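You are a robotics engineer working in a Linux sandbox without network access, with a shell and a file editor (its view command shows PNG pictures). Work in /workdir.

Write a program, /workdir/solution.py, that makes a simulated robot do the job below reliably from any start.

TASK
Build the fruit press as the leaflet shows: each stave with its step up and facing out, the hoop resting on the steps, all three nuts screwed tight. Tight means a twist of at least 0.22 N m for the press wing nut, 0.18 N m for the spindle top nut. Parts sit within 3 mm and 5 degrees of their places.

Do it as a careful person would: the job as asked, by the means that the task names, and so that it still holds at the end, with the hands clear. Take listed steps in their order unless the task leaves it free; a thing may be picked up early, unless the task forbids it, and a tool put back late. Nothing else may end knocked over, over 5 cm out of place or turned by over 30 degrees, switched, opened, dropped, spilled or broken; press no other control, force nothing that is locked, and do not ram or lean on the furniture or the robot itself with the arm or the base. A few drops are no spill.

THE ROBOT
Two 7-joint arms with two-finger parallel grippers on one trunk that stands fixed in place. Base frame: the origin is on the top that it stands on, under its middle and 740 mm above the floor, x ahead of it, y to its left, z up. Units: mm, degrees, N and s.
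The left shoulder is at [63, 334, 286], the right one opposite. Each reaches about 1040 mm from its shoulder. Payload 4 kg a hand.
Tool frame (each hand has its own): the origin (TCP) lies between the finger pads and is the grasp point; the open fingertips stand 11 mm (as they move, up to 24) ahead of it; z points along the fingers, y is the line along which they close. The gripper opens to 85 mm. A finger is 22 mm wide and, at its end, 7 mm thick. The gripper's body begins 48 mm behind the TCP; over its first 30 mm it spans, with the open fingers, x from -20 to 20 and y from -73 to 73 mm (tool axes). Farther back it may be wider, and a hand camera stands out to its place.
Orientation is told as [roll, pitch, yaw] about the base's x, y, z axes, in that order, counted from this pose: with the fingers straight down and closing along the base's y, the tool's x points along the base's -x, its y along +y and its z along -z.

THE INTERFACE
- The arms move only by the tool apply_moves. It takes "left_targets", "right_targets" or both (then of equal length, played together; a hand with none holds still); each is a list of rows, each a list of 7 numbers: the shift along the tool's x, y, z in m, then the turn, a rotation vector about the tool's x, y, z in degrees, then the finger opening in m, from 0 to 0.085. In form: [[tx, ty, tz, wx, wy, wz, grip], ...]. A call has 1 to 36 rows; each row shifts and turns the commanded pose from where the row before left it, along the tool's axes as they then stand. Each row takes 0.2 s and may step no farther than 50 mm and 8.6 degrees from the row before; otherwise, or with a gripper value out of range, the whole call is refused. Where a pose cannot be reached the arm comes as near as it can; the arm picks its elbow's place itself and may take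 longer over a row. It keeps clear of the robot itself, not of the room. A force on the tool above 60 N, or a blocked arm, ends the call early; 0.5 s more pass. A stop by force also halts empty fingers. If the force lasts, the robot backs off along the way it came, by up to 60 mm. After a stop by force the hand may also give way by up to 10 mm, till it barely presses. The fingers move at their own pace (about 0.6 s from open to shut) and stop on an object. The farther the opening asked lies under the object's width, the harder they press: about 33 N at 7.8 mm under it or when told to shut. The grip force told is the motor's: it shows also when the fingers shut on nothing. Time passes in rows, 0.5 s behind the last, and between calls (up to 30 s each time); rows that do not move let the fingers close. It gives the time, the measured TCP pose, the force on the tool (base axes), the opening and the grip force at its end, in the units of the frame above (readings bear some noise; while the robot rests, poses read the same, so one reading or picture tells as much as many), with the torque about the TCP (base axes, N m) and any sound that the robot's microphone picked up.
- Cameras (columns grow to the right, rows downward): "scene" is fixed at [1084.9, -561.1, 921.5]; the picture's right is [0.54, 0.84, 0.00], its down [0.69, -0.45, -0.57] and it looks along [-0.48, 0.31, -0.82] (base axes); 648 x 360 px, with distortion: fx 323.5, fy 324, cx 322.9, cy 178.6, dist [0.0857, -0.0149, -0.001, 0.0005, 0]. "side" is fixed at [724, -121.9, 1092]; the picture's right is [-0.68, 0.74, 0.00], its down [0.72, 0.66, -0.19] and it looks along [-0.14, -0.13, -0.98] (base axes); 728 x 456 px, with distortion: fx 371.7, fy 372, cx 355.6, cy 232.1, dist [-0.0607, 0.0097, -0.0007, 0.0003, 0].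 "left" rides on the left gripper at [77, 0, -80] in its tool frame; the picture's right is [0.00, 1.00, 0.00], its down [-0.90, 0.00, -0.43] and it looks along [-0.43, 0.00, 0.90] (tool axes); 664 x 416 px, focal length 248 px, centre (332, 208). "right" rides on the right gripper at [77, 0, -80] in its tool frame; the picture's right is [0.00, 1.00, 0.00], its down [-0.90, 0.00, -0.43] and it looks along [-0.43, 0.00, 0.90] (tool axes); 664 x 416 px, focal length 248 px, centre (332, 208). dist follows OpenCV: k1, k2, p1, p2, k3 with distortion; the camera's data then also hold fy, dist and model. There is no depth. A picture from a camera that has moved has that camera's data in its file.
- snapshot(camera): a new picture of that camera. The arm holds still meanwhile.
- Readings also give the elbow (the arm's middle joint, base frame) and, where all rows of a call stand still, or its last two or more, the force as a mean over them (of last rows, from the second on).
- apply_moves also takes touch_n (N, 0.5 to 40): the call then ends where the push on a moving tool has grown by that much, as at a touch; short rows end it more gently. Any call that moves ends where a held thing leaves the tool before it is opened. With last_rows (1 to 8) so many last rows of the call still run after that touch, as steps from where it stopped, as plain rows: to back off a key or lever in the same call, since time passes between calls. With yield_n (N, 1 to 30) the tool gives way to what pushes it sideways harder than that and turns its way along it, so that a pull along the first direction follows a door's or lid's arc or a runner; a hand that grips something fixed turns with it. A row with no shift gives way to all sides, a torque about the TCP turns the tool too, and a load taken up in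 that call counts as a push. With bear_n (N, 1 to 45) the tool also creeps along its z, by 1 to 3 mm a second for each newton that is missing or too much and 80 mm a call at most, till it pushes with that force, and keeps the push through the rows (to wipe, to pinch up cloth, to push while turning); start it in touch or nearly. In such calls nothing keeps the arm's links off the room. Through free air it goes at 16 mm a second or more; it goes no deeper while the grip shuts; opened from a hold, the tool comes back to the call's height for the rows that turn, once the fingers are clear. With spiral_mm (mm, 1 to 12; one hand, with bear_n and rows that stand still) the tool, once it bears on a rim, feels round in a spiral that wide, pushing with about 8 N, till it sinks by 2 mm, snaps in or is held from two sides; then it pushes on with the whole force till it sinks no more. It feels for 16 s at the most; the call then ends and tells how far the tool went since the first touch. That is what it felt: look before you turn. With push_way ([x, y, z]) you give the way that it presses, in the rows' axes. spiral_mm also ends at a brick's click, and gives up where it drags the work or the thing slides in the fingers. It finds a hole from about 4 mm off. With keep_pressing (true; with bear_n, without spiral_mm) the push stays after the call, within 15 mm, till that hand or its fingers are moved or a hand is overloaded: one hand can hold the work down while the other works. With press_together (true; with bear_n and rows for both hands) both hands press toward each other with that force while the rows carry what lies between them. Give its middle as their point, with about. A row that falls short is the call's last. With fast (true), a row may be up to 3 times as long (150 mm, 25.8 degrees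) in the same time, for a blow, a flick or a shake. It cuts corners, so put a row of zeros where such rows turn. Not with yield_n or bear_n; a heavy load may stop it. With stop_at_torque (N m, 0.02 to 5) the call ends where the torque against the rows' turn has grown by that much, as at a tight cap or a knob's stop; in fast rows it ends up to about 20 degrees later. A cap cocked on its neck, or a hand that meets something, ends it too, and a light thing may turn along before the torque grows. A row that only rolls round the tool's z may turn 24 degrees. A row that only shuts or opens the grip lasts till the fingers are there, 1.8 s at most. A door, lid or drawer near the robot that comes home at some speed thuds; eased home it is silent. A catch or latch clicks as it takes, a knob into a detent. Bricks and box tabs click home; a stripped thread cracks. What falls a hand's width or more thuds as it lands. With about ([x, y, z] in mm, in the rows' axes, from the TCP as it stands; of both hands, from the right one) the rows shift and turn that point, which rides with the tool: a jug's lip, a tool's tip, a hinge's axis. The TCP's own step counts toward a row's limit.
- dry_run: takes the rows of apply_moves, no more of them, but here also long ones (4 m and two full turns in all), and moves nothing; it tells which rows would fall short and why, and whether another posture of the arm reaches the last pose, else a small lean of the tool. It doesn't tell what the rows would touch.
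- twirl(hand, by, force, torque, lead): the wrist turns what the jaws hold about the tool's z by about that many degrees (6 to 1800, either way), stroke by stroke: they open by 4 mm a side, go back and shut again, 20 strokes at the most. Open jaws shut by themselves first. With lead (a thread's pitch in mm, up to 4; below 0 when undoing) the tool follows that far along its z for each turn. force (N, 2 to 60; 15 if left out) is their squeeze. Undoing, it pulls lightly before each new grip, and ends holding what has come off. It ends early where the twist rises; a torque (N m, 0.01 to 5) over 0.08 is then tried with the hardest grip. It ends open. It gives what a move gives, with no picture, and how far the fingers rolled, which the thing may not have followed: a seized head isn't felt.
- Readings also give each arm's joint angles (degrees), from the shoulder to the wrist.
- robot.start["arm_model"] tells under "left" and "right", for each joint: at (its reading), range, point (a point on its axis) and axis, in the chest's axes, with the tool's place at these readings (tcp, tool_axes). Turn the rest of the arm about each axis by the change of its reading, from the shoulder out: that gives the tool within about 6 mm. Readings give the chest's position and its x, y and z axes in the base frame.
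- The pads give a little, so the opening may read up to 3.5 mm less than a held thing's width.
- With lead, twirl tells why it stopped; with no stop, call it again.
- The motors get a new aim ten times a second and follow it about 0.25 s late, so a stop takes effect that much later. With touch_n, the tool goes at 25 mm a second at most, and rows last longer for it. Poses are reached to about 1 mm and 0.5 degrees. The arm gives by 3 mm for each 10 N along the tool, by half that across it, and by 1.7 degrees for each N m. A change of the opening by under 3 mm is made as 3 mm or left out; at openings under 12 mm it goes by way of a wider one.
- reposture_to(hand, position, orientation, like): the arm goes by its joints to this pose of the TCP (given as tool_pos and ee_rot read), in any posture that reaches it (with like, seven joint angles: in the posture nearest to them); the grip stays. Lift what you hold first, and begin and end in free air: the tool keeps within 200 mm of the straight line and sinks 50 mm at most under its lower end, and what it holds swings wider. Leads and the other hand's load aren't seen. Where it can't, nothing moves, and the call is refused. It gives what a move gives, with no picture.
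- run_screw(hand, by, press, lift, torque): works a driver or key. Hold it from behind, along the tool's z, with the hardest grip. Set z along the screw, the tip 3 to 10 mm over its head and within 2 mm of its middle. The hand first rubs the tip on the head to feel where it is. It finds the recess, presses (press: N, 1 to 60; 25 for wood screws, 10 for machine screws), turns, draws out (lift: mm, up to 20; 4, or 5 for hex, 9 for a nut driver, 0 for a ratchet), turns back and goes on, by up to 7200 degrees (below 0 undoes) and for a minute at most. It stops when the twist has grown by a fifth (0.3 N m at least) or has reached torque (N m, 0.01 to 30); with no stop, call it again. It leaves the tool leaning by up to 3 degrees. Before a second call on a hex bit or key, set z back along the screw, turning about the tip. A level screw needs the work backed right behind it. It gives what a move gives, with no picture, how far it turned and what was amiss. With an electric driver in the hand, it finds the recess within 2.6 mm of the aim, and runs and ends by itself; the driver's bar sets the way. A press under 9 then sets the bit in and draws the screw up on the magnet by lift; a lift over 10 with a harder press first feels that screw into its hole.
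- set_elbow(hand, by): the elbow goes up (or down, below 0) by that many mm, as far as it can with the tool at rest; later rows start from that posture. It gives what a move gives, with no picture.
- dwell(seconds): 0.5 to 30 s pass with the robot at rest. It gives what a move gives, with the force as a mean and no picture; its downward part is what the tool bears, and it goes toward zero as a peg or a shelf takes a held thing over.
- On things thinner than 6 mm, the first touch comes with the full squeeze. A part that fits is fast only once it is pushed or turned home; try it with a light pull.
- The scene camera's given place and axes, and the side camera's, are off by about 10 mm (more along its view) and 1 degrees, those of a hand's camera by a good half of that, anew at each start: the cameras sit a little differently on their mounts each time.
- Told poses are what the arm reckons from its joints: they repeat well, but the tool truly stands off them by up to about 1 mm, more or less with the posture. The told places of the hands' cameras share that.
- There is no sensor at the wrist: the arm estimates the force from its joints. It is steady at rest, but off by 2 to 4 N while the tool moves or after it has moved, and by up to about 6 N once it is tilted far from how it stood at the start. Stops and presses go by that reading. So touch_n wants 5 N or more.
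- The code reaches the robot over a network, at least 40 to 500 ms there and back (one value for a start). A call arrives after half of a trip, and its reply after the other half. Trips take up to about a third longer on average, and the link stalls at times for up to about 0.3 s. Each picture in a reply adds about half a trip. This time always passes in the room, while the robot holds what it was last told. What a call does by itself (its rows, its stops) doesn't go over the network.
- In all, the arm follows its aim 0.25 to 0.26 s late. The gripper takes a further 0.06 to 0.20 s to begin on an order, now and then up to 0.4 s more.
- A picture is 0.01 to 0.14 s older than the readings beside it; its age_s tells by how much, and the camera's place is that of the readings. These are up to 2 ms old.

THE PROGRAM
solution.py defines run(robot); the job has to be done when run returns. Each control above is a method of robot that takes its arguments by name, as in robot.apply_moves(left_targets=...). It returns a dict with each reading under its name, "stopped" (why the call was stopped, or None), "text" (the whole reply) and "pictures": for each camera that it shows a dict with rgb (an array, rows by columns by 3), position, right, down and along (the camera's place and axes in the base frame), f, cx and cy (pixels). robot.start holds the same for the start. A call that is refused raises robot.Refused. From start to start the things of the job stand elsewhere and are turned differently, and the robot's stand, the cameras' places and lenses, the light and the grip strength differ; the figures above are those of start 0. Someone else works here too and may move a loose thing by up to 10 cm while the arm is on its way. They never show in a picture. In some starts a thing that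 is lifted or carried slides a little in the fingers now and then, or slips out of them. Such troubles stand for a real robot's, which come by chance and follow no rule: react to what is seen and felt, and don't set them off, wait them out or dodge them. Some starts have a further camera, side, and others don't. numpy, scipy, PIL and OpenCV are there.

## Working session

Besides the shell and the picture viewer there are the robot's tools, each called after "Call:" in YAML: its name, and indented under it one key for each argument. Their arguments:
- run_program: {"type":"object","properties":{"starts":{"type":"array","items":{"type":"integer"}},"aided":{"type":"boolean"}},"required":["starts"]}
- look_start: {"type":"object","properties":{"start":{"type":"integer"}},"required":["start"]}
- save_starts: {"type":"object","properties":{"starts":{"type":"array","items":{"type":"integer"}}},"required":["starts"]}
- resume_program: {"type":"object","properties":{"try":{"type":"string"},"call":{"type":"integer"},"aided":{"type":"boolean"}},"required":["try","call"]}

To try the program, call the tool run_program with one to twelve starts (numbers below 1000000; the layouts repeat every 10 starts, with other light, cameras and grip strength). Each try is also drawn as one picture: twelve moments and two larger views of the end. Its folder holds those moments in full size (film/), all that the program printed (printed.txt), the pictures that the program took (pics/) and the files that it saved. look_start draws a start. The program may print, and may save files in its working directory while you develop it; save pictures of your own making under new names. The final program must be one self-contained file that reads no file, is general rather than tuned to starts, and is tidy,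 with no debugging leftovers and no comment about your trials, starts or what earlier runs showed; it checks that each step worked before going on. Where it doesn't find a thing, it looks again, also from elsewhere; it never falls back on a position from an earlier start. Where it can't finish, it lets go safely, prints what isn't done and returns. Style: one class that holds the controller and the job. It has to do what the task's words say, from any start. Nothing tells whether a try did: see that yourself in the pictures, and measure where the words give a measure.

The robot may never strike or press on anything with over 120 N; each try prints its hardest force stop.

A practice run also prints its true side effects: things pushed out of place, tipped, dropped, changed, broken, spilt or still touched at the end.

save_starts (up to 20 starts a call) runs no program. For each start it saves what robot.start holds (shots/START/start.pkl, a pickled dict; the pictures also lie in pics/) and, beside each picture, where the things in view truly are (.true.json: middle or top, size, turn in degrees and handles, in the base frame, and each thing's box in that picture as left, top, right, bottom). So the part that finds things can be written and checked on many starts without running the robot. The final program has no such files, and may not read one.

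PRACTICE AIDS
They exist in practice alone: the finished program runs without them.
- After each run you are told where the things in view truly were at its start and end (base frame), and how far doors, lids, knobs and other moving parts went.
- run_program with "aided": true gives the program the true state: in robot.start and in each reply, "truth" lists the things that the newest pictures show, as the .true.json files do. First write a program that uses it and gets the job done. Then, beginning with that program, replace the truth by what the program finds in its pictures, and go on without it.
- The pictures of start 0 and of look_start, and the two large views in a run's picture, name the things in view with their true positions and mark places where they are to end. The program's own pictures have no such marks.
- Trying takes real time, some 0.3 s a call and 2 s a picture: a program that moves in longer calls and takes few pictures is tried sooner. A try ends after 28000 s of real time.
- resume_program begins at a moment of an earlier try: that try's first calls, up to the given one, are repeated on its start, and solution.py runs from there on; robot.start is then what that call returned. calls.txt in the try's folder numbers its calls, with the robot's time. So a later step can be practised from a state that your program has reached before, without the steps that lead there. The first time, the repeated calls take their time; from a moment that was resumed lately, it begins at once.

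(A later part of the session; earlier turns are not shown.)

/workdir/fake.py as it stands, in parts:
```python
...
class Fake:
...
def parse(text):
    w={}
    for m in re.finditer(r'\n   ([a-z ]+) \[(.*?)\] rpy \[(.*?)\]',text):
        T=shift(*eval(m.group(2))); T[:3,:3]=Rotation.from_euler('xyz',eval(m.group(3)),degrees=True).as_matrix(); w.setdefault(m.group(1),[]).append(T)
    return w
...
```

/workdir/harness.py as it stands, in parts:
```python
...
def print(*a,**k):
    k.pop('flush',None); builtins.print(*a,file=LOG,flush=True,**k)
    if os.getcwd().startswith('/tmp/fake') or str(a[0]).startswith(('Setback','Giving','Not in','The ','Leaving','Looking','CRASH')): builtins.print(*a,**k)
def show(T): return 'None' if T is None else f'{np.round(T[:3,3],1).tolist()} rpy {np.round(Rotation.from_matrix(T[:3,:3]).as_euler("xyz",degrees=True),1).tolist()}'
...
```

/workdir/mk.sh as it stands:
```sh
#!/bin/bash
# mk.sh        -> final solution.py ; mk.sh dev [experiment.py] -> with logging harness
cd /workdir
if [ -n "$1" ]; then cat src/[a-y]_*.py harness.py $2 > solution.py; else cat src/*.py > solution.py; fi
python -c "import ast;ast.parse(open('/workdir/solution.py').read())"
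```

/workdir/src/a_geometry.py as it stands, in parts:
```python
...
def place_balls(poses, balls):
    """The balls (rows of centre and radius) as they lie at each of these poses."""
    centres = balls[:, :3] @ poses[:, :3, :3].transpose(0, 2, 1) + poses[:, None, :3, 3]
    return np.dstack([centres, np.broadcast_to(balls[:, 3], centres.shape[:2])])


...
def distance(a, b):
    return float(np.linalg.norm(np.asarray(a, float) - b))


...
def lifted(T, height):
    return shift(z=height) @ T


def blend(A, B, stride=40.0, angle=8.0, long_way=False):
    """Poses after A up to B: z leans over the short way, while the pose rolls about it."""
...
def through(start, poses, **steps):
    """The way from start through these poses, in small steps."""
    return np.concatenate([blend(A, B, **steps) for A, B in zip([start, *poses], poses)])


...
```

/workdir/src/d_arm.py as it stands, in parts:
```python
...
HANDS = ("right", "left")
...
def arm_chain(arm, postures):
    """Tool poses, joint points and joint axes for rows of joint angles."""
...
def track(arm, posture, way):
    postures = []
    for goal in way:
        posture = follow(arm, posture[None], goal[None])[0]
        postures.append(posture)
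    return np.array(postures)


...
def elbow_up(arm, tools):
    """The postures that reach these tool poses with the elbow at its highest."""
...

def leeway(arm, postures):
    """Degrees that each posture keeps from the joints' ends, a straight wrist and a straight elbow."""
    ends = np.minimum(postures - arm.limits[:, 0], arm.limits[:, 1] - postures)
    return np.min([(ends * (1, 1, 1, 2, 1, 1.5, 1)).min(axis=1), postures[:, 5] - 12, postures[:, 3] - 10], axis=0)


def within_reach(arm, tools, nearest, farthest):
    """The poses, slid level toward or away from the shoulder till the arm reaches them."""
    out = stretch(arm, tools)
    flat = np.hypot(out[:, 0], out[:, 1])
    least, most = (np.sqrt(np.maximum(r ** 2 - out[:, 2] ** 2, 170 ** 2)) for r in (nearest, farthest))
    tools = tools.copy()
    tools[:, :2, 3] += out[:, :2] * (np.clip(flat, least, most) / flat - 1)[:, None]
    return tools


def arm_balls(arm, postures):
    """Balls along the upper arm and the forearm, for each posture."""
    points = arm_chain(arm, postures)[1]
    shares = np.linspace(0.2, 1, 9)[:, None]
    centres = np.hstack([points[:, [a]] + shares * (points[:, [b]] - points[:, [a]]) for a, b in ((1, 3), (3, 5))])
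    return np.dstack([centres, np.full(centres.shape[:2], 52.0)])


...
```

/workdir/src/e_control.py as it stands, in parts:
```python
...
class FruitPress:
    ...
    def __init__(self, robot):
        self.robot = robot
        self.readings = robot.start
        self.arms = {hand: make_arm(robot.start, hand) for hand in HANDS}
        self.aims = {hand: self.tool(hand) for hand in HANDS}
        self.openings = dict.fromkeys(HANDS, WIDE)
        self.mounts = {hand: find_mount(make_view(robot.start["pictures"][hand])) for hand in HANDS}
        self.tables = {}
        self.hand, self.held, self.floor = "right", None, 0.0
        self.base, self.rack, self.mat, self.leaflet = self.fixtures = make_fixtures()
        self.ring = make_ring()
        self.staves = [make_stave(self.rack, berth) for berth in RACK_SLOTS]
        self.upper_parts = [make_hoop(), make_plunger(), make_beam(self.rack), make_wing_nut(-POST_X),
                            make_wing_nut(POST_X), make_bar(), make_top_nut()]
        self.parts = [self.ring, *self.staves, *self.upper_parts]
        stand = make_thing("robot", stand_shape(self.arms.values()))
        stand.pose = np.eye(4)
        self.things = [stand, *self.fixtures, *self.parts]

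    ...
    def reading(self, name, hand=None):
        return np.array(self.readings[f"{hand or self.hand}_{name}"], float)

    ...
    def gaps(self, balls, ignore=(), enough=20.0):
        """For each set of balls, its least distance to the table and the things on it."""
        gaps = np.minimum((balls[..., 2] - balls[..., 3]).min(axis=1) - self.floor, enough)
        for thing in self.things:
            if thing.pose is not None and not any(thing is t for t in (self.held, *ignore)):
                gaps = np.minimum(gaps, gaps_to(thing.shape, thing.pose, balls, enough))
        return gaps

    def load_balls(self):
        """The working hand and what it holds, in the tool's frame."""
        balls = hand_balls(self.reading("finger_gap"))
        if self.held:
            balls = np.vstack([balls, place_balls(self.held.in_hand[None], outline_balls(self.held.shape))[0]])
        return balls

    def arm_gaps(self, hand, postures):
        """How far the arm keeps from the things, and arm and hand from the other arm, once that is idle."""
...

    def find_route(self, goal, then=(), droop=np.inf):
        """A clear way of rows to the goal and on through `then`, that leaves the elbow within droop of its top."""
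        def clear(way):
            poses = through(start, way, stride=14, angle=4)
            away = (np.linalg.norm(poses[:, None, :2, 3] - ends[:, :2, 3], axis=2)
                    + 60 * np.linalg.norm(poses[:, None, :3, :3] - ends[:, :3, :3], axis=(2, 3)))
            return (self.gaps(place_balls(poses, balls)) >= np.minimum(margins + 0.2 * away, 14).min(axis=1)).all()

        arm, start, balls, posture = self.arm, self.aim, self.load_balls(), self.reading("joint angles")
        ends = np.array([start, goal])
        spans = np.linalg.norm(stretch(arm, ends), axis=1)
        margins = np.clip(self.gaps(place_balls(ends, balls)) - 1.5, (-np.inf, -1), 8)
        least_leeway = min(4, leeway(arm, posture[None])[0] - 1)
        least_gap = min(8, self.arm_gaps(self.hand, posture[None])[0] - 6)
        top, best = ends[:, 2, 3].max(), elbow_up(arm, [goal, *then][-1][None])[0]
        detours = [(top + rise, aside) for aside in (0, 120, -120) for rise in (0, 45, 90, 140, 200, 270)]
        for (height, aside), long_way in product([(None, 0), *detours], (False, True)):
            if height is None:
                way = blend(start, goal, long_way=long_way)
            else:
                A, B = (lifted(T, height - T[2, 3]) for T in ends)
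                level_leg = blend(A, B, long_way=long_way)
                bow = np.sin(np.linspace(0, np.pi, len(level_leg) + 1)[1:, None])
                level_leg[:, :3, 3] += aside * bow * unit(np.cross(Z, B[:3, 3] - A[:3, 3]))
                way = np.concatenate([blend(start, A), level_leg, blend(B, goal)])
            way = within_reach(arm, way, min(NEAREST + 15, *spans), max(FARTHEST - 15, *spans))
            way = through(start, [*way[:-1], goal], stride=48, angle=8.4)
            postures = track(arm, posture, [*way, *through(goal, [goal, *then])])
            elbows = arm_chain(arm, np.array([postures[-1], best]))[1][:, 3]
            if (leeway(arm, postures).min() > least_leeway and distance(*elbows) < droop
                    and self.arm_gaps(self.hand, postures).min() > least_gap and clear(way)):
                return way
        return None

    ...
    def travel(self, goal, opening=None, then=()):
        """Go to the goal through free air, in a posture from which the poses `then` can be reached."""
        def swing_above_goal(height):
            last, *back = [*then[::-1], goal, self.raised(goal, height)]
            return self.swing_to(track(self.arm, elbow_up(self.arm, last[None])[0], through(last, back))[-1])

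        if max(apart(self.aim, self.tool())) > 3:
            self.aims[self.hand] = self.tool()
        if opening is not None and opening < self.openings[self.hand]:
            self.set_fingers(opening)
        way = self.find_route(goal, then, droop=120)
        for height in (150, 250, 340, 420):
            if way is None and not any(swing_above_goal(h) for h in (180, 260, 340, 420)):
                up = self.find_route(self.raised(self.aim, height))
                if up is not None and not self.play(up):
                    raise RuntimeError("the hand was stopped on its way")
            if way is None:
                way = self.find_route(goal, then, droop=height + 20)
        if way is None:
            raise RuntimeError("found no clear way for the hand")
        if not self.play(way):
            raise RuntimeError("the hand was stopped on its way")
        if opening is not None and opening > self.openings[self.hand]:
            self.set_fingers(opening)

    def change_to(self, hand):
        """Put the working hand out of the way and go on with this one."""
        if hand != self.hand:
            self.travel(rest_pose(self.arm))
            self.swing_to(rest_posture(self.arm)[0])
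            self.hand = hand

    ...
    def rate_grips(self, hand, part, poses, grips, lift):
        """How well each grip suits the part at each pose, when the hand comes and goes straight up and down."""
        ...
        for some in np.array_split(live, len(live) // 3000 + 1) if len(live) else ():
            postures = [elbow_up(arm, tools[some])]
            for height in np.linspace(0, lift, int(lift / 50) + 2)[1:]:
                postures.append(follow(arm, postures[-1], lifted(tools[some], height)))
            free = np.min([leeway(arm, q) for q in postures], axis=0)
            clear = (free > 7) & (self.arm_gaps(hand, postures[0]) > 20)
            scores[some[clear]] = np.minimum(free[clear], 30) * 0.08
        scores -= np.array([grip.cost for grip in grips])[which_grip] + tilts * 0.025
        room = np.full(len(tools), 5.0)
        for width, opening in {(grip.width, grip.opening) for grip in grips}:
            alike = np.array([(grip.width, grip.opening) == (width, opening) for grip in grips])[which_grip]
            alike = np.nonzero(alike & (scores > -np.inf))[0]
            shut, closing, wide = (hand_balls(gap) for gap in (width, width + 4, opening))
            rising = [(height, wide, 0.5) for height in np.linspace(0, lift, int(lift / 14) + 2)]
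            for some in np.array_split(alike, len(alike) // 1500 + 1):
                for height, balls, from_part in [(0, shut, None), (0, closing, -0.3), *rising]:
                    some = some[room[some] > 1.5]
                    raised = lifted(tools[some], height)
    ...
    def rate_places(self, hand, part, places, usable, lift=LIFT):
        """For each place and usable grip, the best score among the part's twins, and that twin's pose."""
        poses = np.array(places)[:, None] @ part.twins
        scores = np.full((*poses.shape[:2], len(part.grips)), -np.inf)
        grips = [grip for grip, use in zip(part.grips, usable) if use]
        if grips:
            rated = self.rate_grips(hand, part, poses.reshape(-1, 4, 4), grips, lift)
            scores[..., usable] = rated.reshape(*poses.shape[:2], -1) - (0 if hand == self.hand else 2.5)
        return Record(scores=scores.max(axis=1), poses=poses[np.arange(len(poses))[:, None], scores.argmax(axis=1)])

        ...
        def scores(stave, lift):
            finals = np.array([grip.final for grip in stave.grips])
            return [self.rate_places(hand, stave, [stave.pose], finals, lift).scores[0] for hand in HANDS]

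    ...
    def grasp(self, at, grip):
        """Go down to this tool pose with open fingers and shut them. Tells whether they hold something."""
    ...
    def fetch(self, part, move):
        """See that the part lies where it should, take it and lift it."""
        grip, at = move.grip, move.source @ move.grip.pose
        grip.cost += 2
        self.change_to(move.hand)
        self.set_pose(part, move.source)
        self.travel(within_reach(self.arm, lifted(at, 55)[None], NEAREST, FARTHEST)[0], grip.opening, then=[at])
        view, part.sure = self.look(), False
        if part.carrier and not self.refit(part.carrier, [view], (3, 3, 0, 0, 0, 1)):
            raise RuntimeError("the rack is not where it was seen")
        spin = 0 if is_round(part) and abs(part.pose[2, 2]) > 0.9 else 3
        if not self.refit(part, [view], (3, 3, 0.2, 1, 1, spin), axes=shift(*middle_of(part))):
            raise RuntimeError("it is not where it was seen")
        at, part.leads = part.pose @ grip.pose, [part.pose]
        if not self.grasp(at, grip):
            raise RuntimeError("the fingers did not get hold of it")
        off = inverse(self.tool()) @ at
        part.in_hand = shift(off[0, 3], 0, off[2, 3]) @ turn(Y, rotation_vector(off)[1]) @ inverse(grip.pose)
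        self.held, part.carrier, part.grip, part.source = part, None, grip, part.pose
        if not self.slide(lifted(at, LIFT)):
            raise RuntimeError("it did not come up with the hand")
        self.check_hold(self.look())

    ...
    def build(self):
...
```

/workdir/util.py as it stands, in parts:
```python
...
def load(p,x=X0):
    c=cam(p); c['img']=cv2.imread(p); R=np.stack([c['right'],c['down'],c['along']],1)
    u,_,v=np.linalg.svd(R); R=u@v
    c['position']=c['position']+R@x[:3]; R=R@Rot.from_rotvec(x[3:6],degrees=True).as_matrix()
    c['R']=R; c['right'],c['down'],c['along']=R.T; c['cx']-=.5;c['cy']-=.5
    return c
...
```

```bash
cd /workdir && export OMP_NUM_THREADS=1 && sed -n '143,153p;374,398p' /tmp/f2.txt | cut -c1-200; python -c "
import pickle;s=pickle.load(open('shots/2/start.pkl','rb'));print(s['arm_model']['right']['range'])"; cat > /tmp/d2.py <<'E'
import sys; sys.path.insert(0,'/workdir')
from fake import *
import fake
class D(Seer):
    k=0
    def find_route(self,goal,then=(),droop=np.inf):
        r=super().find_route(goal,then,droop)
        if r is None and self.robot.t>410 and len(then):
            arm, start, balls, posture = self.arm, self.aim, self.load_balls(), self.reading("joint angles")
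            print('FAIL',show(start),show(goal),droop,posture.round(), elbow_up(arm,goal[None]).round())
            for rise in (0,45,140):
              for lw in (False,True):
                top=max(start[2,3],goal[2,3])+rise; A,B=(lifted(T,top-T[2,3]) for T in (start,goal))
                way=np.concatenate([blend(start,A),blend(A,B,long_way=lw),blend(B,goal)])
                q=track(arm,posture,[*way,*through(goal,[goal,*then])]); best=elbow_up(arm,[goal,*then][-1][None])[0]
                el=arm_chain(arm,np.array([q[-1],best]))[1][:,3]
                print('  ',rise,lw,'lee',leeway(arm,q).min().round(),'el',round(distance(*el)),'arm',self.arm_gaps(self.hand,q).min().round(),self.gaps(arm_balls(arm,q)[:,2:],enough=30).min().round(),'hand',self.gaps(place_balls(way,balls)).round().astype(int).tolist())
            self.k+=1
            if self.k>3: sys.exit()
        return r
n=2; d=D(Fake(n)); d.world=parse(open(f'/workdir/worlds/{n}.txt').read()); d.build()
E
python /tmp/d2.py | grep -A7 FAIL | cut -c1-250
```

```text
PLAN stave right final True score 1.4 w12 grip [0.0, 0.0, 90.5] rpy [0.0, 0.0, 0.0] tilt 0->0 to [539.6, -146.6, 30.0] rpy [0.0, 0.0, -149.2] 0.6s
#116 t168.9 r fetch.travel 17 at [ 261.3 -169.8  153.5] [-0.  0.  2.] F [0. 0. 0.] Tz 0.0 gap 24.0 0.0 J [-15  17 -64 131  23  44 117]
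#117 snap v035
#118 t170.4 r grasp.grasp 4 10 at [ 261.3 -169.8   98.5] [0. 0. 2.] F [0. 0. 0.] Tz 0.0 gap 24.0 0.0 J [ -1  25 -51 136  37  33 103]
#119 t171.3 r set_fingers.set_fingers 1 at [ 261.3 -169.8   98.5] [0. 0. 2.] F [0. 0. 0.] Tz 0.0 gap 12.0 33.0 J [ -1  25 -51 136  37  33 103]
#120 t172.4 r advance.fetch 2 at [ 261.3 -169.8  128.5] [0. 0. 2.] F [0. 0. 0.] Tz 0.0 gap 12.0 33.0 J [ -9  21 -58 133  29  39 111]
#121 snap v036
   !! leeway [-133.8  -41.1  -97.6   45.8  -47.3  117.6   45.8]
   !! leeway [-137.1  -42.7  -97.8   41.4  -50.5  119.3   36.6]
#122 t179.7 r fit_in.travel 33 at [ 539.6 -146.6  230.5] [  -0.     0.  -149.2] F [0. 0. 0.] Tz 0.0 gap 12.0 33.0 J [-125  -53  -97   77  -52   92   51]
#123 snap v037
PLAN wing nut right final False score -18.7 w42 grip [0.0, 17.4, 10.7] rpy [180.0, -50.0, 90.0] tilt 43->40 to [162.8, -173.3, 26.3] rpy [90.0, 0.0, -88.0] 34.6s
#295 t398.3 r set_fingers.set_fingers 1 at [ 140.  -240.1   76.5] [ 36.3 -15.5 163.3] F [0. 0. 0.] Tz 0.0 gap 56.0 0.0 J [ 29  41 -30 131  19  54 -88]
#296 t402.8 r fetch.travel 19 at [ 137.1 -280.8   89.7] [   1.5  -42.6 -143.4] F [0. 0. 0.] Tz 0.0 gap 56.0 0.0 J [ 12  42 -34 133  19  56 -27]
#297 snap v091
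#298 t404.3 r grasp.grasp 4 10 at [ 137.1 -280.8   34.7] [   1.5  -42.6 -143.4] F [0. 0. 0.] Tz 0.0 gap 56.0 0.0 J [ 16  51 -28 134  25  47 -32]
#299 t405.2 r set_fingers.set_fingers 1 at [ 137.1 -280.8   34.7] [   1.5  -42.6 -143.4] F [0. 0. 0.] Tz 0.0 gap 42.0 33.0 J [ 16  51 -28 134  25  47 -32]
#300 t406.3 r advance.fetch 2 at [ 137.1 -280.8   64.7] [   1.5  -42.6 -143.4] F [0. 0. 0.] Tz 0.0 gap 42.0 33.0 J [ 14  46 -31 134  22  52 -29]
#301 snap v092
#302 t408.8 r set_down.travel 9 at [ 152.2 -173.6   73.7] [  -0.  -40. -178.] F [0. 0. 0.] Tz 0.0 gap 42.0 33.0 J [  6  44 -32 127  -1  48 -35]
#303 snap v093
#304 t409.9 r advance.set_down 2 6 at [ 152.2 -173.6   40.7] [  -0.  -40. -178.] F [0. 0. 0.] Tz 0.0 gap 42.0 33.0 J [  8  49 -29 128   2  43 -35]
#305 t410.8 r set_fingers.set_fingers 1 at [ 152.2 -173.6   40.7] [  -0.  -40. -178.] F [0. 0. 0.] Tz 0.0 gap 56.0 0.0 J [  8  49 -29 128   2  43 -35]
#306 t411.9 r let_go.rise 2 at [ 152.2 -173.6   80.7] [  -0.  -40. -178.] F [0. 0. 0.] Tz 0.0 gap 56.0 0.0 J [  6  42 -32 127  -1  49 -35]
#307 t416.6 r peek.travel 20 at [ 193.8 -144.4   77.9] [23.2 18.1 67.6] F [0. 0. 0.] Tz 0.0 gap 56.0 0.0 J [  38   33   -1  123  -15   51 -142]
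#308 t417.5 r set_fingers.set_fingers 1 at [ 193.8 -144.4   77.9] [23.2 18.1 67.6] F [0. 0. 0.] Tz 0.0 gap 85.0 0.0 J [  38   33   -1  123  -15   51 -142]
#309 snap v094
#310 t422.2 r peek.travel 20 at [ 126.1 -145.3   87. ] [  28.6   -2.9 -170.2] F [0. 0. 0.] Tz 0.0 gap 85.0 0.0 J [ 61  34 -27 126  22  55 -95]
#311 snap v095
EXAMINED wing nut True [162.8, -173.3, 26.8] rpy [90.0, 0.0, -88.0]
PLAN wing nut right final False score -4.9 w42 grip [0.0, 4.6, 28.1] rpy [0.0, -20.0, -90.0] tilt 70->20 to [465.2, 50.5, 0.0] rpy [0.0, 0.0, 0.0] 7.7s
#312 t423.1 r set_fingers.set_fingers 1 at [ 126.1 -145.3   87. ] [  28.6   -2.9 -170.2] F [0. 0. 0.] Tz 0.0 gap 56.0 0.0 J [ 61  34 -27 126  22  55 -95]
#313 t424.2 r fetch.travel 2 at [ 126.1 -145.3  150. ] [  28.6   -2.9 -170.2] F [0. 0. 0.] Tz 0.0 gap 56.0 0.0 J [ 57  25 -31 122  17  66 -89]
#314 t425.5 r fetch.travel 3 at [ 126.1 -145.3  250. ] [  28.6   -2.9 -170.2] F [0. 0. 0.] Tz 0.0 gap 56.0 0.0 J [ 53  13 -33 113  11  85 -80]
#315 t426.8 r fetch.travel 3 at [ 126.1 -145.3  340. ] [  28.6   -2.9 -170.2] F [0. 0. 0.] Tz 0.0 gap 56.0 0.0 J [ 51   7 -33 101   9 101 -75]
Setback with the wing nut: found no clear way for the hand.
[[-175.0, 175.0], [-126.0, 126.0], [-175.0, 175.0], [2.0, 145.0], [-175.0, 175.0], [-117.0, 117.0], [-175.0, 175.0]]
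FAIL [126.1, -145.3, 87.0] rpy [151.4, 2.9, 9.8] [134.7, -174.2, 86.4] rpy [-180.0, -70.0, 2.0] 120 [ 61.  34. -27. 126.  22.  55. -95.] [[146.  61.  -0. 139.  43.  55. 165.]]
   0 False lee -29.0 el 23 arm -35.0 -35.0 hand [20, 13, -18, -26, -4, 20, 20, 20, 20, 20, 20, 20]
   0 True lee -8.0 el 428 arm -67.0 -67.0 hand [20, 20, 20, 20, 16, 8, 0, -8, -14, -20, -24, -27, -28, -26, -23, -18, -12, -5, 1, 9, 17, 20, 20, 20, 20, 20, 20, 20, 20, 20, 20, 20, 20, 19, 20, 20, 20, 20, 20, 20, 20, 20, 20, 20, 20]
   45 False lee -34.0 el 61 arm -35.0 -35.0 hand [20, 20, 13, -18, -26, -4, 20, 20, 20, 20, 20, 20, 20, 20]
   45 True lee -18.0 el 457 arm -74.0 -74.0 hand [20, 20, 20, 20, 20, 16, 8, 0, -8, -14, -20, -24, -27, -28, -26, -23, -18, -12, -5, 1, 9, 17, 20, 20, 20, 20, 20, 20, 20, 20, 20, 20, 20, 20, 19, 20, 20, 20, 20, 20, 20, 20, 20, 20, 20, 20, 20]
   140 False lee -42.0 el 124 arm -35.0 -35.0 hand [20, 20, 20, 20, 13, -18, -26, -4, 20, 20, 20, 20, 20, 20, 20, 20, 20, 20]
   140 True lee -13.0 el 444 arm -69.0 -69.0 hand [20, 20, 20, 20, 20, 20, 20, 16, 8, 0, -8, -14, -20, -24, -27, -28, -26, -23, -18, -12, -5, 1, 9, 17, 20, 20, 20, 20, 20, 20, 20, 20, 20, 20, 20, 20, 19, 20, 20, 20, 20, 20, 20, 20, 20, 20, 20, 20, 20
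#313 t424.2 r fetch.travel 2 at [ 126.1 -145.3  150. ] [  28.6   -2.9 -170.2] F [0. 0. 0.] Tz 0.0 gap 56.0 0.0 J [ 57  25 -31 122  17  66 -89]
FAIL [126.1, -145.3, 150.0] rpy [151.4, 2.9, 9.8] [134.7, -174.2, 86.4] rpy [-180.0, -70.0, 2.0] 170 [ 57.  25. -31. 122.  17.  66. -89.] [[146.  61.  -0. 139.  43.  55. 165.]]
   0 False lee -36.0 el 75 arm -35.0 -35.0 hand [20, 13, -18, -26, -4, 20, 20, 20, 20, 20, 20, 20, 20]
   0 True lee -20.0 el 463 arm -74.0 -74.0 hand [20, 20, 20, 20, 16, 8, 0, -8, -14, -20, -24, -27, -28, -26, -23, -18, -12, -5, 1, 9, 17, 20, 20, 20, 20, 20, 20, 20, 20, 20, 20, 20, 20, 19, 20, 20, 20, 20, 20, 20, 20, 20, 20, 20, 20, 20]
   45 False lee -39.0 el 105 arm -35.0 -35.0 hand [20, 20, 13, -18, -26, -4, 20, 20, 20, 20, 20, 20, 20, 20, 20]
   45 True lee -19.0 el 462 arm -74.0 -74.0 hand [20, 20, 20, 20, 20, 16, 8, 0, -8, -14, -20, -24, -27, -28, -26, -23, -18, -12, -5, 1, 9, 17, 20, 20, 20, 20, 20, 20, 20, 20, 20, 20, 20, 20, 19, 20, 20, 20, 20, 20, 20, 20, 20, 20, 20, 20, 20, 20]
   140 False lee -45.0 el 155 arm -35.0 -35.0 hand [20, 20, 20, 20, 13, -18, -26, -4, 20, 20, 20, 20, 20, 20, 20, 20, 20, 20, 20, 20]
   140 True lee -4.0 el 355 arm -71.0 -71.0 hand [20, 20, 20, 20, 20, 20, 20, 16, 8, 0, -8, -14, -20, -24, -27, -28, -26, -23, -18, -12, -5, 1, 9, 17, 20, 20, 20, 20, 20, 20, 20, 20, 20, 20, 20, 20, 20, 20, 20, 20, 20, 20, 20, 20, 20, 20, 20, 20, 20,
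#314 t425.5 r fetch.travel 3 at [ 126.1 -145.3  250. ] [  28.6   -2.9 -170.2] F [0. 0. 0.] Tz 0.0 gap 56.0 0.0 J [ 53  13 -33 113  11  85 -80]
FAIL [126.1, -145.3, 250.0] rpy [151.4, 2.9, 9.8] [134.7, -174.2, 86.4] rpy [-180.0, -70.0, 2.0] 270 [ 53.  13. -33. 113.  11.  85. -80.] [[146.  61.  -0. 139.  43.  55. 165.]]
   0 False lee -43.0 el 136 arm -35.0 -35.0 hand [20, 13, -18, -26, -4, 20, 20, 20, 20, 20, 20, 20, 20, 20, 20, 20]
   0 True lee -6.0 el 420 arm -61.0 -61.0 hand [20, 20, 20, 20, 16, 8, 0, -8, -14, -20, -24, -27, -28, -26, -23, -18, -12, -5, 1, 9, 17, 20, 20, 20, 20, 20, 20, 20, 20, 20, 20, 20, 20, 19, 20, 20, 20, 20, 20, 20, 20, 20, 20, 20, 20, 20, 20, 20, 20]
   45 False lee -45.0 el 157 arm -35.0 -35.0 hand [20, 20, 13, -18, -26, -4, 20, 20, 20, 20, 20, 20, 20, 20, 20, 20, 20, 20]
   45 True lee -4.0 el 344 arm -65.0 -65.0 hand [20, 20, 20, 20, 20, 16, 8, 0, -8, -14, -20, -24, -27, -28, -26, -23, -18, -12, -5, 1, 9, 17, 20, 20, 20, 20, 20, 20, 20, 20, 20, 20, 20, 20, 20, 20, 20, 20, 20, 20, 20, 20, 20, 20, 20, 20, 20, 20, 20, 
   140 False lee -48.0 el 189 arm -35.0 -35.0 hand [20, 20, 20, 20, 13, -18, -26, -4, 20, 20, 20, 20, 20, 20, 20, 20, 20, 20, 20, 20, 20, 20]
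   140 True lee -21.0 el 195 arm -36.0 -36.0 hand [20, 20, 20, 20, 20, 20, 20, 16, 8, 0, -8, -14, -20, -24, -27, -28, -26, -23, -18, -12, -5, 1, 9, 17, 20, 20, 20, 20, 20, 20, 20, 20, 20, 20, 20, 20, 20, 20, 20, 20, 20, 20, 20, 20, 20, 20, 20, 20, 20
#315 t426.8 r fetch.travel 3 at [ 126.1 -145.3  340. ] [  28.6   -2.9 -170.2] F [0. 0. 0.] Tz 0.0 gap 56.0 0.0 J [ 51   7 -33 101   9 101 -75]
FAIL [126.1, -145.3, 340.0] rpy [151.4, 2.9, 9.8] [134.7, -174.2, 86.4] rpy [-180.0, -70.0, 2.0] 360 [ 51.   7. -33. 101.   9. 101. -75.] [[146.  61.  -0. 139.  43.  55. 165.]]
   0 False lee -47.0 el 174 arm -35.0 -35.0 hand [20, 13, -18, -26, -4, 20, 20, 20, 20, 20, 20, 20, 20, 20, 20, 20, 20, 20]
   0 True lee -5.0 el 255 arm -62.0 -62.0 hand [20, 20, 20, 20, 16, 8, 0, -8, -14, -20, -24, -27, -28, -26, -23, -18, -12, -5, 1, 9, 17, 20, 20, 20, 20, 20, 20, 20, 20, 20, 20, 20, 20, 20, 20, 20, 20, 20, 20, 20, 20, 20, 20, 20, 20, 20, 20, 20, 20, 2
   45 False lee -48.0 el 188 arm -35.0 -35.0 hand [20, 20, 13, -18, -26, -4, 20, 20, 20, 20, 20, 20, 20, 20, 20, 20, 20, 20, 20, 20]
   45 True lee -18.0 el 198 arm -36.0 -36.0 hand [20, 20, 20, 20, 20, 16, 8, 0, -8, -14, -20, -24, -27, -28, -26, -23, -18, -12, -5, 1, 9, 17, 20, 20, 20, 20, 20, 20, 20, 20, 20, 20, 20, 20, 20, 20, 20, 20, 20, 20, 20, 20, 20, 20, 20, 20, 20, 20, 20,
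   140 False lee -53.0 el 232 arm -39.0 -39.0 hand [20, 20, 20, 20, 13, -18, -26, -4, 20, 20, 20, 20, 20, 20, 20, 20, 20, 20, 20, 20, 20, 20, 20, 20]
   140 True lee -52.0 el 166 arm -36.0 -36.0 hand [20, 20, 20, 20, 20, 20, 20, 16, 8, 0, -8, -14, -20, -24, -27, -28, -26, -23, -18, -12, -5, 1, 9, 17, 20, 20, 20, 20, 20, 20, 20, 20, 20, 20, 20, 20, 20, 20, 20, 20, 20, 20, 20, 20, 20, 20, 20, 20, 20
```

```bash
cd /workdir && export OMP_NUM_THREADS=1 && python - <<'E'
p='src/d_arm.py'; s=open(p).read()
old=s[s.index('def leeway('):s.index('def within_reach(')]
new='''def leeway(arm, postures):
    """Degrees that each posture keeps from the joints' ends, from reaching backward and from singular postures."""
    ends = np.minimum(postures - arm.limits[:, 0], arm.limits[:, 1] - postures) * (1, 1, 1, 2, 1, 1.5, 1)
    slew, lean, swivel, elbow, _, wrist, _ = postures.T
    return np.min([ends.min(axis=1), 120 - np.abs(slew), 105 - np.abs(swivel), elbow - 10, wrist - 12,
                   np.hypot(lean, np.abs(swivel) - 90) - 15], axis=0)


'''
s=s.replace(old,new)
open(p,'w').write(s)
p='src/e_control.py'; s=open(p).read()
s=s.replace('''        self.tables = {}
''','''        self.tables, self.dead_ends = {}, {hand: [] for hand in HANDS}
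''')
s=s.replace('''        if way is None:
            raise RuntimeError("found no clear way for the hand")
''','''        if way is None:
            self.dead_ends[self.hand] += then[:1]
            raise RuntimeError("found no clear way for the hand")
''')
s=s.replace('''        room = np.full(len(tools), 5.0)
''','''        for dead_end in self.dead_ends[hand]:
            scores -= 4 * (np.linalg.norm((tools - dead_end) * (60, 60, 60, 1), axis=(1, 2)) < 45)
        room = np.full(len(tools), 5.0)
''')
s=s.replace('''        grip.cost += 2
        self.change_to(move.hand)
''','''        self.change_to(move.hand)
''')
s=s.replace('''        if not self.grasp(at, grip):
            raise RuntimeError("the fingers did not get hold of it")
        off =''','''        if not self.grasp(at, grip):
            grip.cost += 2
            raise RuntimeError("the fingers did not get hold of it")
        off =''')
open(p,'w').write(s)
E
./mk.sh dev && (timeout 500 python fake.py 2 > /tmp/f2.txt 2>&1 &  timeout 500 python fake.py 5 > /tmp/f5.txt 2>&1; wait); grep -n -E "PLAN|Setback|Leaving|==== [^s]|Look|Error|!!|Giving|The " /tmp/f2.txt /tmp/f5.txt | cut -c1-190 | grep -v "PLAN stave right"
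```

```text
/tmp/f2.txt:23:==== ring: call 22, t41.5, real 3 s, cpu 3 s, 154 MB
/tmp/f2.txt:29:PLAN ring right final True score -3.2 w22 grip [-17.3, 49.0, 32.2] rpy [0.0, -18.0, -153.0] tilt 18->18 to [565.2, -189.5, 30.0] rpy [0.0, 0.0, -5.2] 3.0s
/tmp/f2.txt:96:PLAN stave left final True score -1.1 w12 grip [-0.7, 0.0, 82.4] rpy [0.0, -16.0, 0.0] tilt 16->16 to [519.2, -169.8, 30.0] rpy [0.0, 0.0, -113.2] 1.1s
/tmp/f2.txt:152:Setback with the stave: found no clear way for the hand.
/tmp/f2.txt:288:==== hoop: call 228, t307.8, real 42 s, cpu 42 s, 160 MB
/tmp/f2.txt:295:PLAN hoop right final True score 1.3 w4 grip [53.5, 0.0, 43.4] rpy [0.0, 0.0, -90.0] tilt 0->0 to [565.2, -189.5, 118.0] rpy [0.0, 0.0, 14.8] 2.0s
/tmp/f2.txt:316:==== plunger: call 250, t338.9, real 45 s, cpu 45 s, 160 MB
/tmp/f2.txt:323:PLAN plunger right final False score -6.4 w26 grip [6.5, 0.0, 89.7] rpy [0.0, 40.0, 0.0] tilt 40->40 to [465.2, 50.5, 0.0] rpy [0.0, 0.0, 120.0] 2.0s
/tmp/f2.txt:345:PLAN plunger right final True score 1.9 w26 grip [0.0, 0.0, 97.0] rpy [0.0, 0.0, 0.0] tilt 0->0 to [565.2, -189.5, 30.0] rpy [0.0, 0.0, 94.8] 3.0s
/tmp/f2.txt:365:==== beam: call 291, t383.5, real 54 s, cpu 53 s, 160 MB
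/tmp/f2.txt:366:PLAN beam right final True score 4.5 w10 grip [0.0, 0.0, 86.0] rpy [0.0, 0.0, 0.0] tilt 0->0 to [565.2, -189.5, 170.0] rpy [0.0, 0.0, 174.8] 0.3s
/tmp/f2.txt:387:==== wing nut: call 308, t409.3, real 55 s, cpu 54 s, 160 MB
/tmp/f2.txt:394:PLAN wing nut left final False score -20.3 w42 grip [0.0, 18.1, 12.3] rpy [180.0, -80.0, 90.0] tilt 13->10 to [206.3, -241.8, 26.3] rpy [90.0, 0.0, 92.0] 34.6s
/tmp/f2.txt:417:PLAN wing nut left final False score -10.0 w42 grip [0.0, 12.6, 26.1] rpy [0.0, -50.0, -90.0] tilt 40->50 to [465.2, 50.5, 0.0] rpy [0.0, 0.0, 0.0] 8.7s
/tmp/f2.txt:436:PLAN wing nut right final True score -0.3 w42 grip [0.0, 0.0, 28.9] rpy [0.0, 0.0, -90.0] tilt 0->0 to [483.5, -182.1, 186.0] rpy [0.0, 0.0, -5.2] 2.6s
/tmp/f2.txt:493:==== wing nut: call 404, t620.7, real 109 s, cpu 107 s, 261 MB
/tmp/f2.txt:499:PLAN wing nut left final False score -14.2 w42 grip [0.0, -19.6, 19.0] rpy [0.0, 80.0, -90.0] tilt 10->62 to [465.2, 50.5, 2.7] rpy [-18.0, 0.0, -30.0] 10.9s
/tmp/f2.txt:521:PLAN wing nut right final True score -0.7 w42 grip [0.0, 0.0, 28.9] rpy [0.0, 0.0, -90.0] tilt 18->0 to [646.9, -196.9, 186.0] rpy [0.0, 0.0, -5.2] 2.8s
/tmp/f2.txt:579:==== bar: call 482, t801.2, real 128 s, cpu 125 s, 261 MB
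/tmp/f2.txt:585:Setback with the bar: no grip brings it to its place.
/tmp/f2.txt:591:Setback with the bar: no grip brings it to its place.
/tmp/f2.txt:597:Setback with the bar: no grip brings it to its place.
/tmp/f2.txt:603:Setback with the bar: no grip brings it to its place.
/tmp/f2.txt:609:Setback with the bar: no grip brings it to its place.
/tmp/f2.txt:615:Setback with the bar: no grip brings it to its place.
/tmp/f2.txt:621:Setback with the bar: no grip brings it to its place.
/tmp/f2.txt:627:Setback with the bar: no grip brings it to its place.
/tmp/f2.txt:633:Setback with the bar: no grip brings it to its place.
/tmp/f2.txt:639:Setback with the bar: no grip brings it to its place.
/tmp/f2.txt:645:Setback with the bar: no grip brings it to its place.
/tmp/f2.txt:651:Setback with the bar: no grip brings it to its place.
/tmp/f2.txt:652:Giving up: the bar would not go in.
/tmp/f5.txt:23:==== ring: call 22, t41.3, real 3 s, cpu 3 s, 154 MB
/tmp/f5.txt:29:PLAN ring right final True score -0.2 w22 grip [19.3, 47.9, 30.9] rpy [-0.0, 10.0, -18.0] tilt 10->10 to [550.7, -168.9, 30.0] rpy [0.0, 0.0, 0.1] 3.7s
/tmp/f5.txt:97:PLAN stave left final True score -1.3 w12 grip [-0.3, 0.0, 82.5] rpy [0.0, -8.0, 0.0] tilt 8->8 to [503.1, -153.5, 30.0] rpy [0.0, 0.0, -107.9] 1.1s
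/tmp/f5.txt:122:PLAN stave left final True score -1.5 w12 grip [2.4, 0.0, 97.3] rpy [0.0, 8.0, 0.0] tilt 8->8 to [580.0, -128.4, 30.0] rpy [0.0, 0.0, 144.1] 0.6s
/tmp/f5.txt:143:PLAN stave left final True score 2.4 w12 grip [0.0, 0.0, 90.5] rpy [0.0, 0.0, 0.0] tilt 0->0 to [521.2, -128.5, 30.0] rpy [0.0, 0.0, -143.9] 0.7s
/tmp/f5.txt:266:==== hoop: call 209, t289.5, real 35 s, cpu 35 s, 162 MB
/tmp/f5.txt:273:PLAN hoop right final True score 1.1 w4 grip [53.5, 0.0, 43.4] rpy [0.0, 0.0, 90.0] tilt 5->0 to [550.7, -168.9, 118.0] rpy [0.0, 0.0, 120.1] 3.2s
/tmp/f5.txt:293:==== plunger: call 230, t313.5, real 39 s, cpu 39 s, 162 MB
/tmp/f5.txt:300:PLAN plunger right final False score -4.5 w26 grip [-2.6, 0.0, 91.7] rpy [0.0, 15.0, 180.0] tilt 15->15 to [450.7, 51.1, 0.0] rpy [0.0, 0.0, 120.0] 3.2s
/tmp/f5.txt:320:PLAN plunger right final True score 1.9 w26 grip [0.0, 0.0, 97.0] rpy [0.0, 0.0, 0.0] tilt 0->0 to [550.7, -168.9, 30.0] rpy [0.0, 0.0, -159.9] 3.0s
/tmp/f5.txt:340:==== beam: call 269, t357.3, real 48 s, cpu 47 s, 162 MB
/tmp/f5.txt:341:PLAN beam right final True score 4.5 w10 grip [0.0, 0.0, 86.0] rpy [0.0, 0.0, -90.0] tilt 0->0 to [550.7, -168.9, 170.0] rpy [0.0, 0.0, 0.1] 0.3s
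```

```bash
cd /workdir && tail -8 /tmp/f5.txt | cut -c1-200; cat worlds/5.txt | head -14; sed -n 143,153p /tmp/f2.txt | cut -c1-200
```

```text
#268 t357.3 r let_go.rise 3 at [ 550.7 -168.9  180. ] [  -0.     0.  -159.9] F [0. 0. 0.] Tz 0.0 gap 38.0 0.0 J [ 34  36  27  84 -17  65  16]
#269 snap v083
   off seat plunger [0. 0. 0.]
   off seat plunger [0. 0. 0.]
==== beam: call 269, t357.3, real 48 s, cpu 47 s, 162 MB
PLAN beam right final True score 4.5 w10 grip [0.0, 0.0, 86.0] rpy [0.0, 0.0, -90.0] tilt 0->0 to [550.7, -168.9, 170.0] rpy [0.0, 0.0, 0.1] 0.3s
#270 t358.2 r set_fingers.set_fingers 1 at [ 550.7 -168.9  180. ] [   0.     0.  -159.9] F [0. 0. 0.] Tz 0.0 gap 30.0 0.0 J [ 34  36  27  84 -17  65  16]
#271 t361.9 r fetch.travel 15 at [ 272.5 -115.2  194.6] [  0.    0.  -90.9] F [0. 0. 0.] Tz 0.0
WORLD 
   base [550.7, -168.9, 0.0] rpy [0.0, 0.0, 0.1] 
   rack [270.8, -222.2, 0.0] rpy [0.0, 0.0, -0.9] 
   mat [835.8, -229.6, 0.0] rpy [0.0, 0.0, 0.1] 
   leaflet [806.6, -53.9, 0.0] rpy [0.0, 0.0, -3.5] 
   ring [825.8, -155.9, 8.0] rpy [0.0, -0.0, 0.0] 
   hoop [685.0, -353.2, 4.6] rpy [1.9, -4.3, -0.0] 
   plunger [828.0, -275.9, 8.0] rpy [0.0, 0.0, -0.0] 
   beam [272.5, -115.2, 53.6] rpy [0.0, 0.0, -0.9] 
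   wing nut [137.7, -339.8, 17.3] rpy [93.8, -17.4, 78.9] 
   wing nut [137.6, -247.1, 9.9] rpy [-8.7, 9.4, 144.6] 
   bar [321.5, -395.8, 13.8] rpy [90.0, 0.0, 157.9] 
   top nut [934.3, -376.9, 2.4] rpy [8.5, -15.0, -0.9]
time 54.70139718055725
PLAN stave right final True score 1.4 w12 grip [0.0, 0.0, 90.5] rpy [0.0, 0.0, 0.0] tilt 0->0 to [539.6, -146.6, 30.0] rpy [0.0, 0.0, -149.2] 0.6s
#116 t162.2 r fetch.travel 1 at [ 598.1 -151.9  173.5] [ -0.    0.  -41.2] F [0. 0. 0.] Tz 0.0 gap 24.0 0.0 J [ -2  48 -42  70  31  73  99]
#117 t165.9 r fetch.travel 15 at [ 261.3 -169.8  153.5] [0. 0. 2.] F [0. 0. 0.] Tz 0.0 gap 24.0 0.0 J [-17  19 -67 131  25  44 114]
#118 snap v035
#119 t167.4 r grasp.grasp 4 10 at [ 261.3 -169.8   98.5] [0. 0. 2.] F [0. 0. 0.] Tz 0.0 gap 24.0 0.0 J [ -3  26 -53 136  39  34 101]
#120 t168.3 r set_fingers.set_fingers 1 at [ 261.3 -169.8   98.5] [-0.  0.  2.] F [0. 0. 0.] Tz 0.0 gap 12.0 33.0 J [ -3  26 -53 136  39  34 101]
#121 t169.4 r advance.fetch 2 at [ 261.3 -169.8  128.5] [0. 0. 2.] F [0. 0. 0.] Tz 0.0 gap 12.0 33.0 J [-10  22 -61 133  31  40 109]
#122 snap v036
#123 t170.3 r fit_in.travel 1 at [ 261.3 -169.8  150. ] [0. 0. 2.] F [0. 0. 0.] Tz 0.0 gap 12.0 33.0 J [-16  19 -66 131  26  44 114]
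Setback with the stave: found no clear way for the hand.
#124 t171.4 r recover.rise 2 at [ 261.3 -169.8  180. ] [ 0. -0.  2.] F [0. 0. 0.] Tz 0.0 gap 12.0 33.0 J [-25  15 -73 128  19  49 121]
```

```bash
cd /workdir && export OMP_NUM_THREADS=1 && python - <<'E'
p='src/e_control.py'; s=open(p).read()
s=s.replace('''    def find_route(self, goal, then=(), droop=np.inf):
        """A clear way of rows to the goal and on through `then`, that leaves the elbow within droop of its top."""''','''    def find_route(self, goal, then=(), swivel=np.inf):
        """A clear way of rows to the goal and on through `then`, that ends with the elbow swivelled no farther."""''')
s=s.replace('''        top, best = ends[:, 2, 3].max(), elbow_up(arm, [goal, *then][-1][None])[0]
        detours = [(top + rise, aside) for aside''','''        detours = [(ends[:, 2, 3].max() + rise, aside) for aside''')
s=s.replace('''            elbows = arm_chain(arm, np.array([postures[-1], best]))[1][:, 3]
            if (leeway(arm, postures).min() > least_leeway and distance(*elbows) < droop
''','''            if (leeway(arm, postures).min() > least_leeway and abs(postures[-1, 2]) < swivel
''')
s=s.replace("way = self.find_route(goal, then, droop=120)\n        for height in (150, 250, 340, 420):","way = self.find_route(goal, then, 35 if len(then) else 55)\n        for height, swivel in ((150, 35), (250, 45), (340, 60), (420, 90)):")
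s=s.replace("way = self.find_route(goal, then, droop=height + 20)","way = self.find_route(goal, then, swivel)")
old=s[s.index("        if grips:\n            rated = self.rate_grips"):s.index("        return Record(scores=scores.max(axis=1)")]
new='''        for some in np.array_split(np.arange(len(poses)), min(scores.size // 50000 + 1, len(poses))) if grips else ():
            rated = self.rate_grips(hand, part, poses[some].reshape(-1, 4, 4), grips, lift)
            scores[np.ix_(some, range(len(part.twins)), usable)] = rated.reshape(len(some), len(part.twins), -1)
        scores -= 0 if hand == self.hand else 2.5
'''
s=s.replace(old,new)
open(p,'w').write(s)
E
./mk.sh dev && (timeout 200 python -u fake.py 2 > /tmp/f2.txt 2>&1 &  timeout 200 python -u fake.py 5 > /tmp/f5.txt 2>&1; wait); grep -n -E "PLAN|Setback|Leaving|==== [^s]|Look|Error|!!|Giving|The " /tmp/f2.txt /tmp/f5.txt | cut -c1-190 | grep -v "PLAN stave right"; grep -c swing_to /tmp/f2.txt
```

```text
/tmp/f2.txt:24:==== ring: call 23, t37.3, real 3 s, cpu 3 s, 154 MB
/tmp/f2.txt:30:PLAN ring right final True score -3.2 w22 grip [-17.3, 49.0, 32.2] rpy [0.0, -18.0, -153.0] tilt 18->18 to [565.2, -189.5, 30.0] rpy [0.0, 0.0, -5.2] 2.6s
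/tmp/f2.txt:95:PLAN stave left final True score -1.1 w12 grip [-0.7, 0.0, 82.4] rpy [0.0, -16.0, 0.0] tilt 16->16 to [519.2, -169.8, 30.0] rpy [0.0, 0.0, -113.2] 1.0s
/tmp/f2.txt:268:==== hoop: call 211, t285.1, real 33 s, cpu 33 s, 160 MB
/tmp/f2.txt:275:PLAN hoop right final True score 1.3 w4 grip [53.5, 0.0, 43.4] rpy [0.0, 0.0, 90.0] tilt 0->0 to [565.2, -189.5, 118.0] rpy [0.0, 0.0, 114.8] 1.8s
/tmp/f2.txt:295:==== plunger: call 232, t308.5, real 36 s, cpu 36 s, 160 MB
/tmp/f2.txt:302:PLAN plunger right final False score -6.4 w26 grip [6.5, 0.0, 89.7] rpy [0.0, 40.0, 0.0] tilt 40->40 to [465.2, 50.5, 0.0] rpy [0.0, 0.0, 120.0] 1.6s
/tmp/f2.txt:321:PLAN plunger right final True score 1.9 w26 grip [0.0, 0.0, 97.0] rpy [0.0, 0.0, 0.0] tilt 0->0 to [565.2, -189.5, 30.0] rpy [0.0, 0.0, -165.2] 2.5s
/tmp/f2.txt:341:==== beam: call 270, t356.5, real 42 s, cpu 42 s, 160 MB
/tmp/f2.txt:342:PLAN beam right final True score 4.5 w10 grip [0.0, 0.0, 86.0] rpy [0.0, 0.0, 0.0] tilt 0->0 to [565.2, -189.5, 170.0] rpy [0.0, 0.0, 174.8] 0.3s
/tmp/f2.txt:362:==== wing nut: call 286, t379.4, real 43 s, cpu 43 s, 160 MB
/tmp/f2.txt:369:PLAN wing nut left final False score -20.3 w42 grip [0.0, 18.1, 12.3] rpy [180.0, -80.0, 90.0] tilt 13->10 to [206.3, -241.8, 26.3] rpy [90.0, 0.0, 92.0] 29.3s
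/tmp/f2.txt:392:PLAN wing nut left final False score -10.0 w42 grip [0.0, 12.6, 26.1] rpy [0.0, -50.0, -90.0] tilt 40->50 to [465.2, 50.5, 0.0] rpy [0.0, 0.0, 0.0] 7.8s
/tmp/f2.txt:411:PLAN wing nut right final True score -0.3 w42 grip [0.0, 0.0, 28.9] rpy [0.0, 0.0, -90.0] tilt 0->0 to [483.5, -182.1, 186.0] rpy [0.0, 0.0, -5.2] 2.3s
/tmp/f2.txt:470:==== wing nut: call 384, t589.1, real 92 s, cpu 91 s, 258 MB
/tmp/f2.txt:476:PLAN wing nut left final False score -14.2 w42 grip [0.0, -19.6, 19.0] rpy [0.0, 80.0, -90.0] tilt 10->62 to [465.2, 50.5, 2.7] rpy [-18.0, 0.0, -30.0] 9.2s
/tmp/f2.txt:501:PLAN wing nut right final True score -0.7 w42 grip [0.0, 0.0, 28.9] rpy [0.0, 0.0, -90.0] tilt 18->0 to [646.9, -196.9, 186.0] rpy [0.0, 0.0, -5.2] 2.6s
/tmp/f2.txt:559:==== bar: call 465, t758.5, real 110 s, cpu 109 s, 258 MB
/tmp/f2.txt:565:Setback with the bar: no grip brings it to its place.
/tmp/f2.txt:571:Setback with the bar: no grip brings it to its place.
/tmp/f2.txt:577:Setback with the bar: no grip brings it to its place.
/tmp/f2.txt:583:Setback with the bar: no grip brings it to its place.
/tmp/f2.txt:589:Setback with the bar: no grip brings it to its place.
/tmp/f2.txt:595:Setback with the bar: no grip brings it to its place.
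/tmp/f2.txt:601:Setback with the bar: no grip brings it to its place.
/tmp/f2.txt:607:Setback with the bar: no grip brings it to its place.
/tmp/f2.txt:613:Setback with the bar: no grip brings it to its place.
/tmp/f2.txt:619:Setback with the bar: no grip brings it to its place.
/tmp/f2.txt:625:Setback with the bar: no grip brings it to its place.
/tmp/f2.txt:631:Setback with the bar: no grip brings it to its place.
/tmp/f2.txt:632:Giving up: the bar would not go in.
/tmp/f5.txt:24:==== ring: call 23, t37.1, real 3 s, cpu 3 s, 154 MB
/tmp/f5.txt:30:PLAN ring right final True score -0.2 w22 grip [19.3, 47.9, 30.9] rpy [-0.0, 10.0, -18.0] tilt 10->10 to [550.7, -168.9, 30.0] rpy [0.0, 0.0, 0.1] 3.2s
/tmp/f5.txt:100:PLAN stave left final True score -1.3 w12 grip [-0.3, 0.0, 82.5] rpy [0.0, -8.0, 0.0] tilt 8->8 to [503.1, -153.5, 30.0] rpy [0.0, 0.0, -107.9] 1.0s
/tmp/f5.txt:125:PLAN stave left final True score -1.5 w12 grip [2.4, 0.0, 97.3] rpy [0.0, 8.0, 0.0] tilt 8->8 to [580.0, -128.4, 30.0] rpy [0.0, 0.0, 144.1] 0.6s
/tmp/f5.txt:146:PLAN stave left final True score 2.4 w12 grip [0.0, 0.0, 90.5] rpy [0.0, 0.0, 0.0] tilt 0->0 to [521.2, -128.5, 30.0] rpy [0.0, 0.0, -143.9] 0.6s
/tmp/f5.txt:270:==== hoop: call 213, t284.6, real 32 s, cpu 32 s, 160 MB
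/tmp/f5.txt:277:PLAN hoop right final True score 1.1 w4 grip [53.5, 0.0, 43.4] rpy [0.0, 0.0, 90.0] tilt 5->0 to [550.7, -168.9, 118.0] rpy [0.0, 0.0, 120.1] 2.6s
/tmp/f5.txt:297:==== plunger: call 234, t308.6, real 36 s, cpu 36 s, 160 MB
/tmp/f5.txt:304:PLAN plunger right final False score -4.5 w26 grip [-2.6, 0.0, 91.7] rpy [0.0, 15.0, 180.0] tilt 15->15 to [450.7, 51.1, 0.0] rpy [0.0, 0.0, 120.0] 2.8s
/tmp/f5.txt:324:PLAN plunger right final True score 1.9 w26 grip [0.0, 0.0, 97.0] rpy [0.0, 0.0, 0.0] tilt 0->0 to [550.7, -168.9, 30.0] rpy [0.0, 0.0, -159.9] 2.5s
/tmp/f5.txt:344:==== beam: call 273, t353.4, real 43 s, cpu 43 s, 160 MB
/tmp/f5.txt:345:PLAN beam right final True score 4.5 w10 grip [0.0, 0.0, 86.0] rpy [0.0, 0.0, -90.0] tilt 0->0 to [550.7, -168.9, 170.0] rpy [0.0, 0.0, 0.1] 0.3s
/tmp/f5.txt:365:==== wing nut: call 289, t370.7, real 44 s, cpu 44 s, 160 MB
/tmp/f5.txt:372:Setback with the wing nut: no grip brings it to its place.
/tmp/f5.txt:379:Setback with the wing nut: no grip brings it to its place.
16
```

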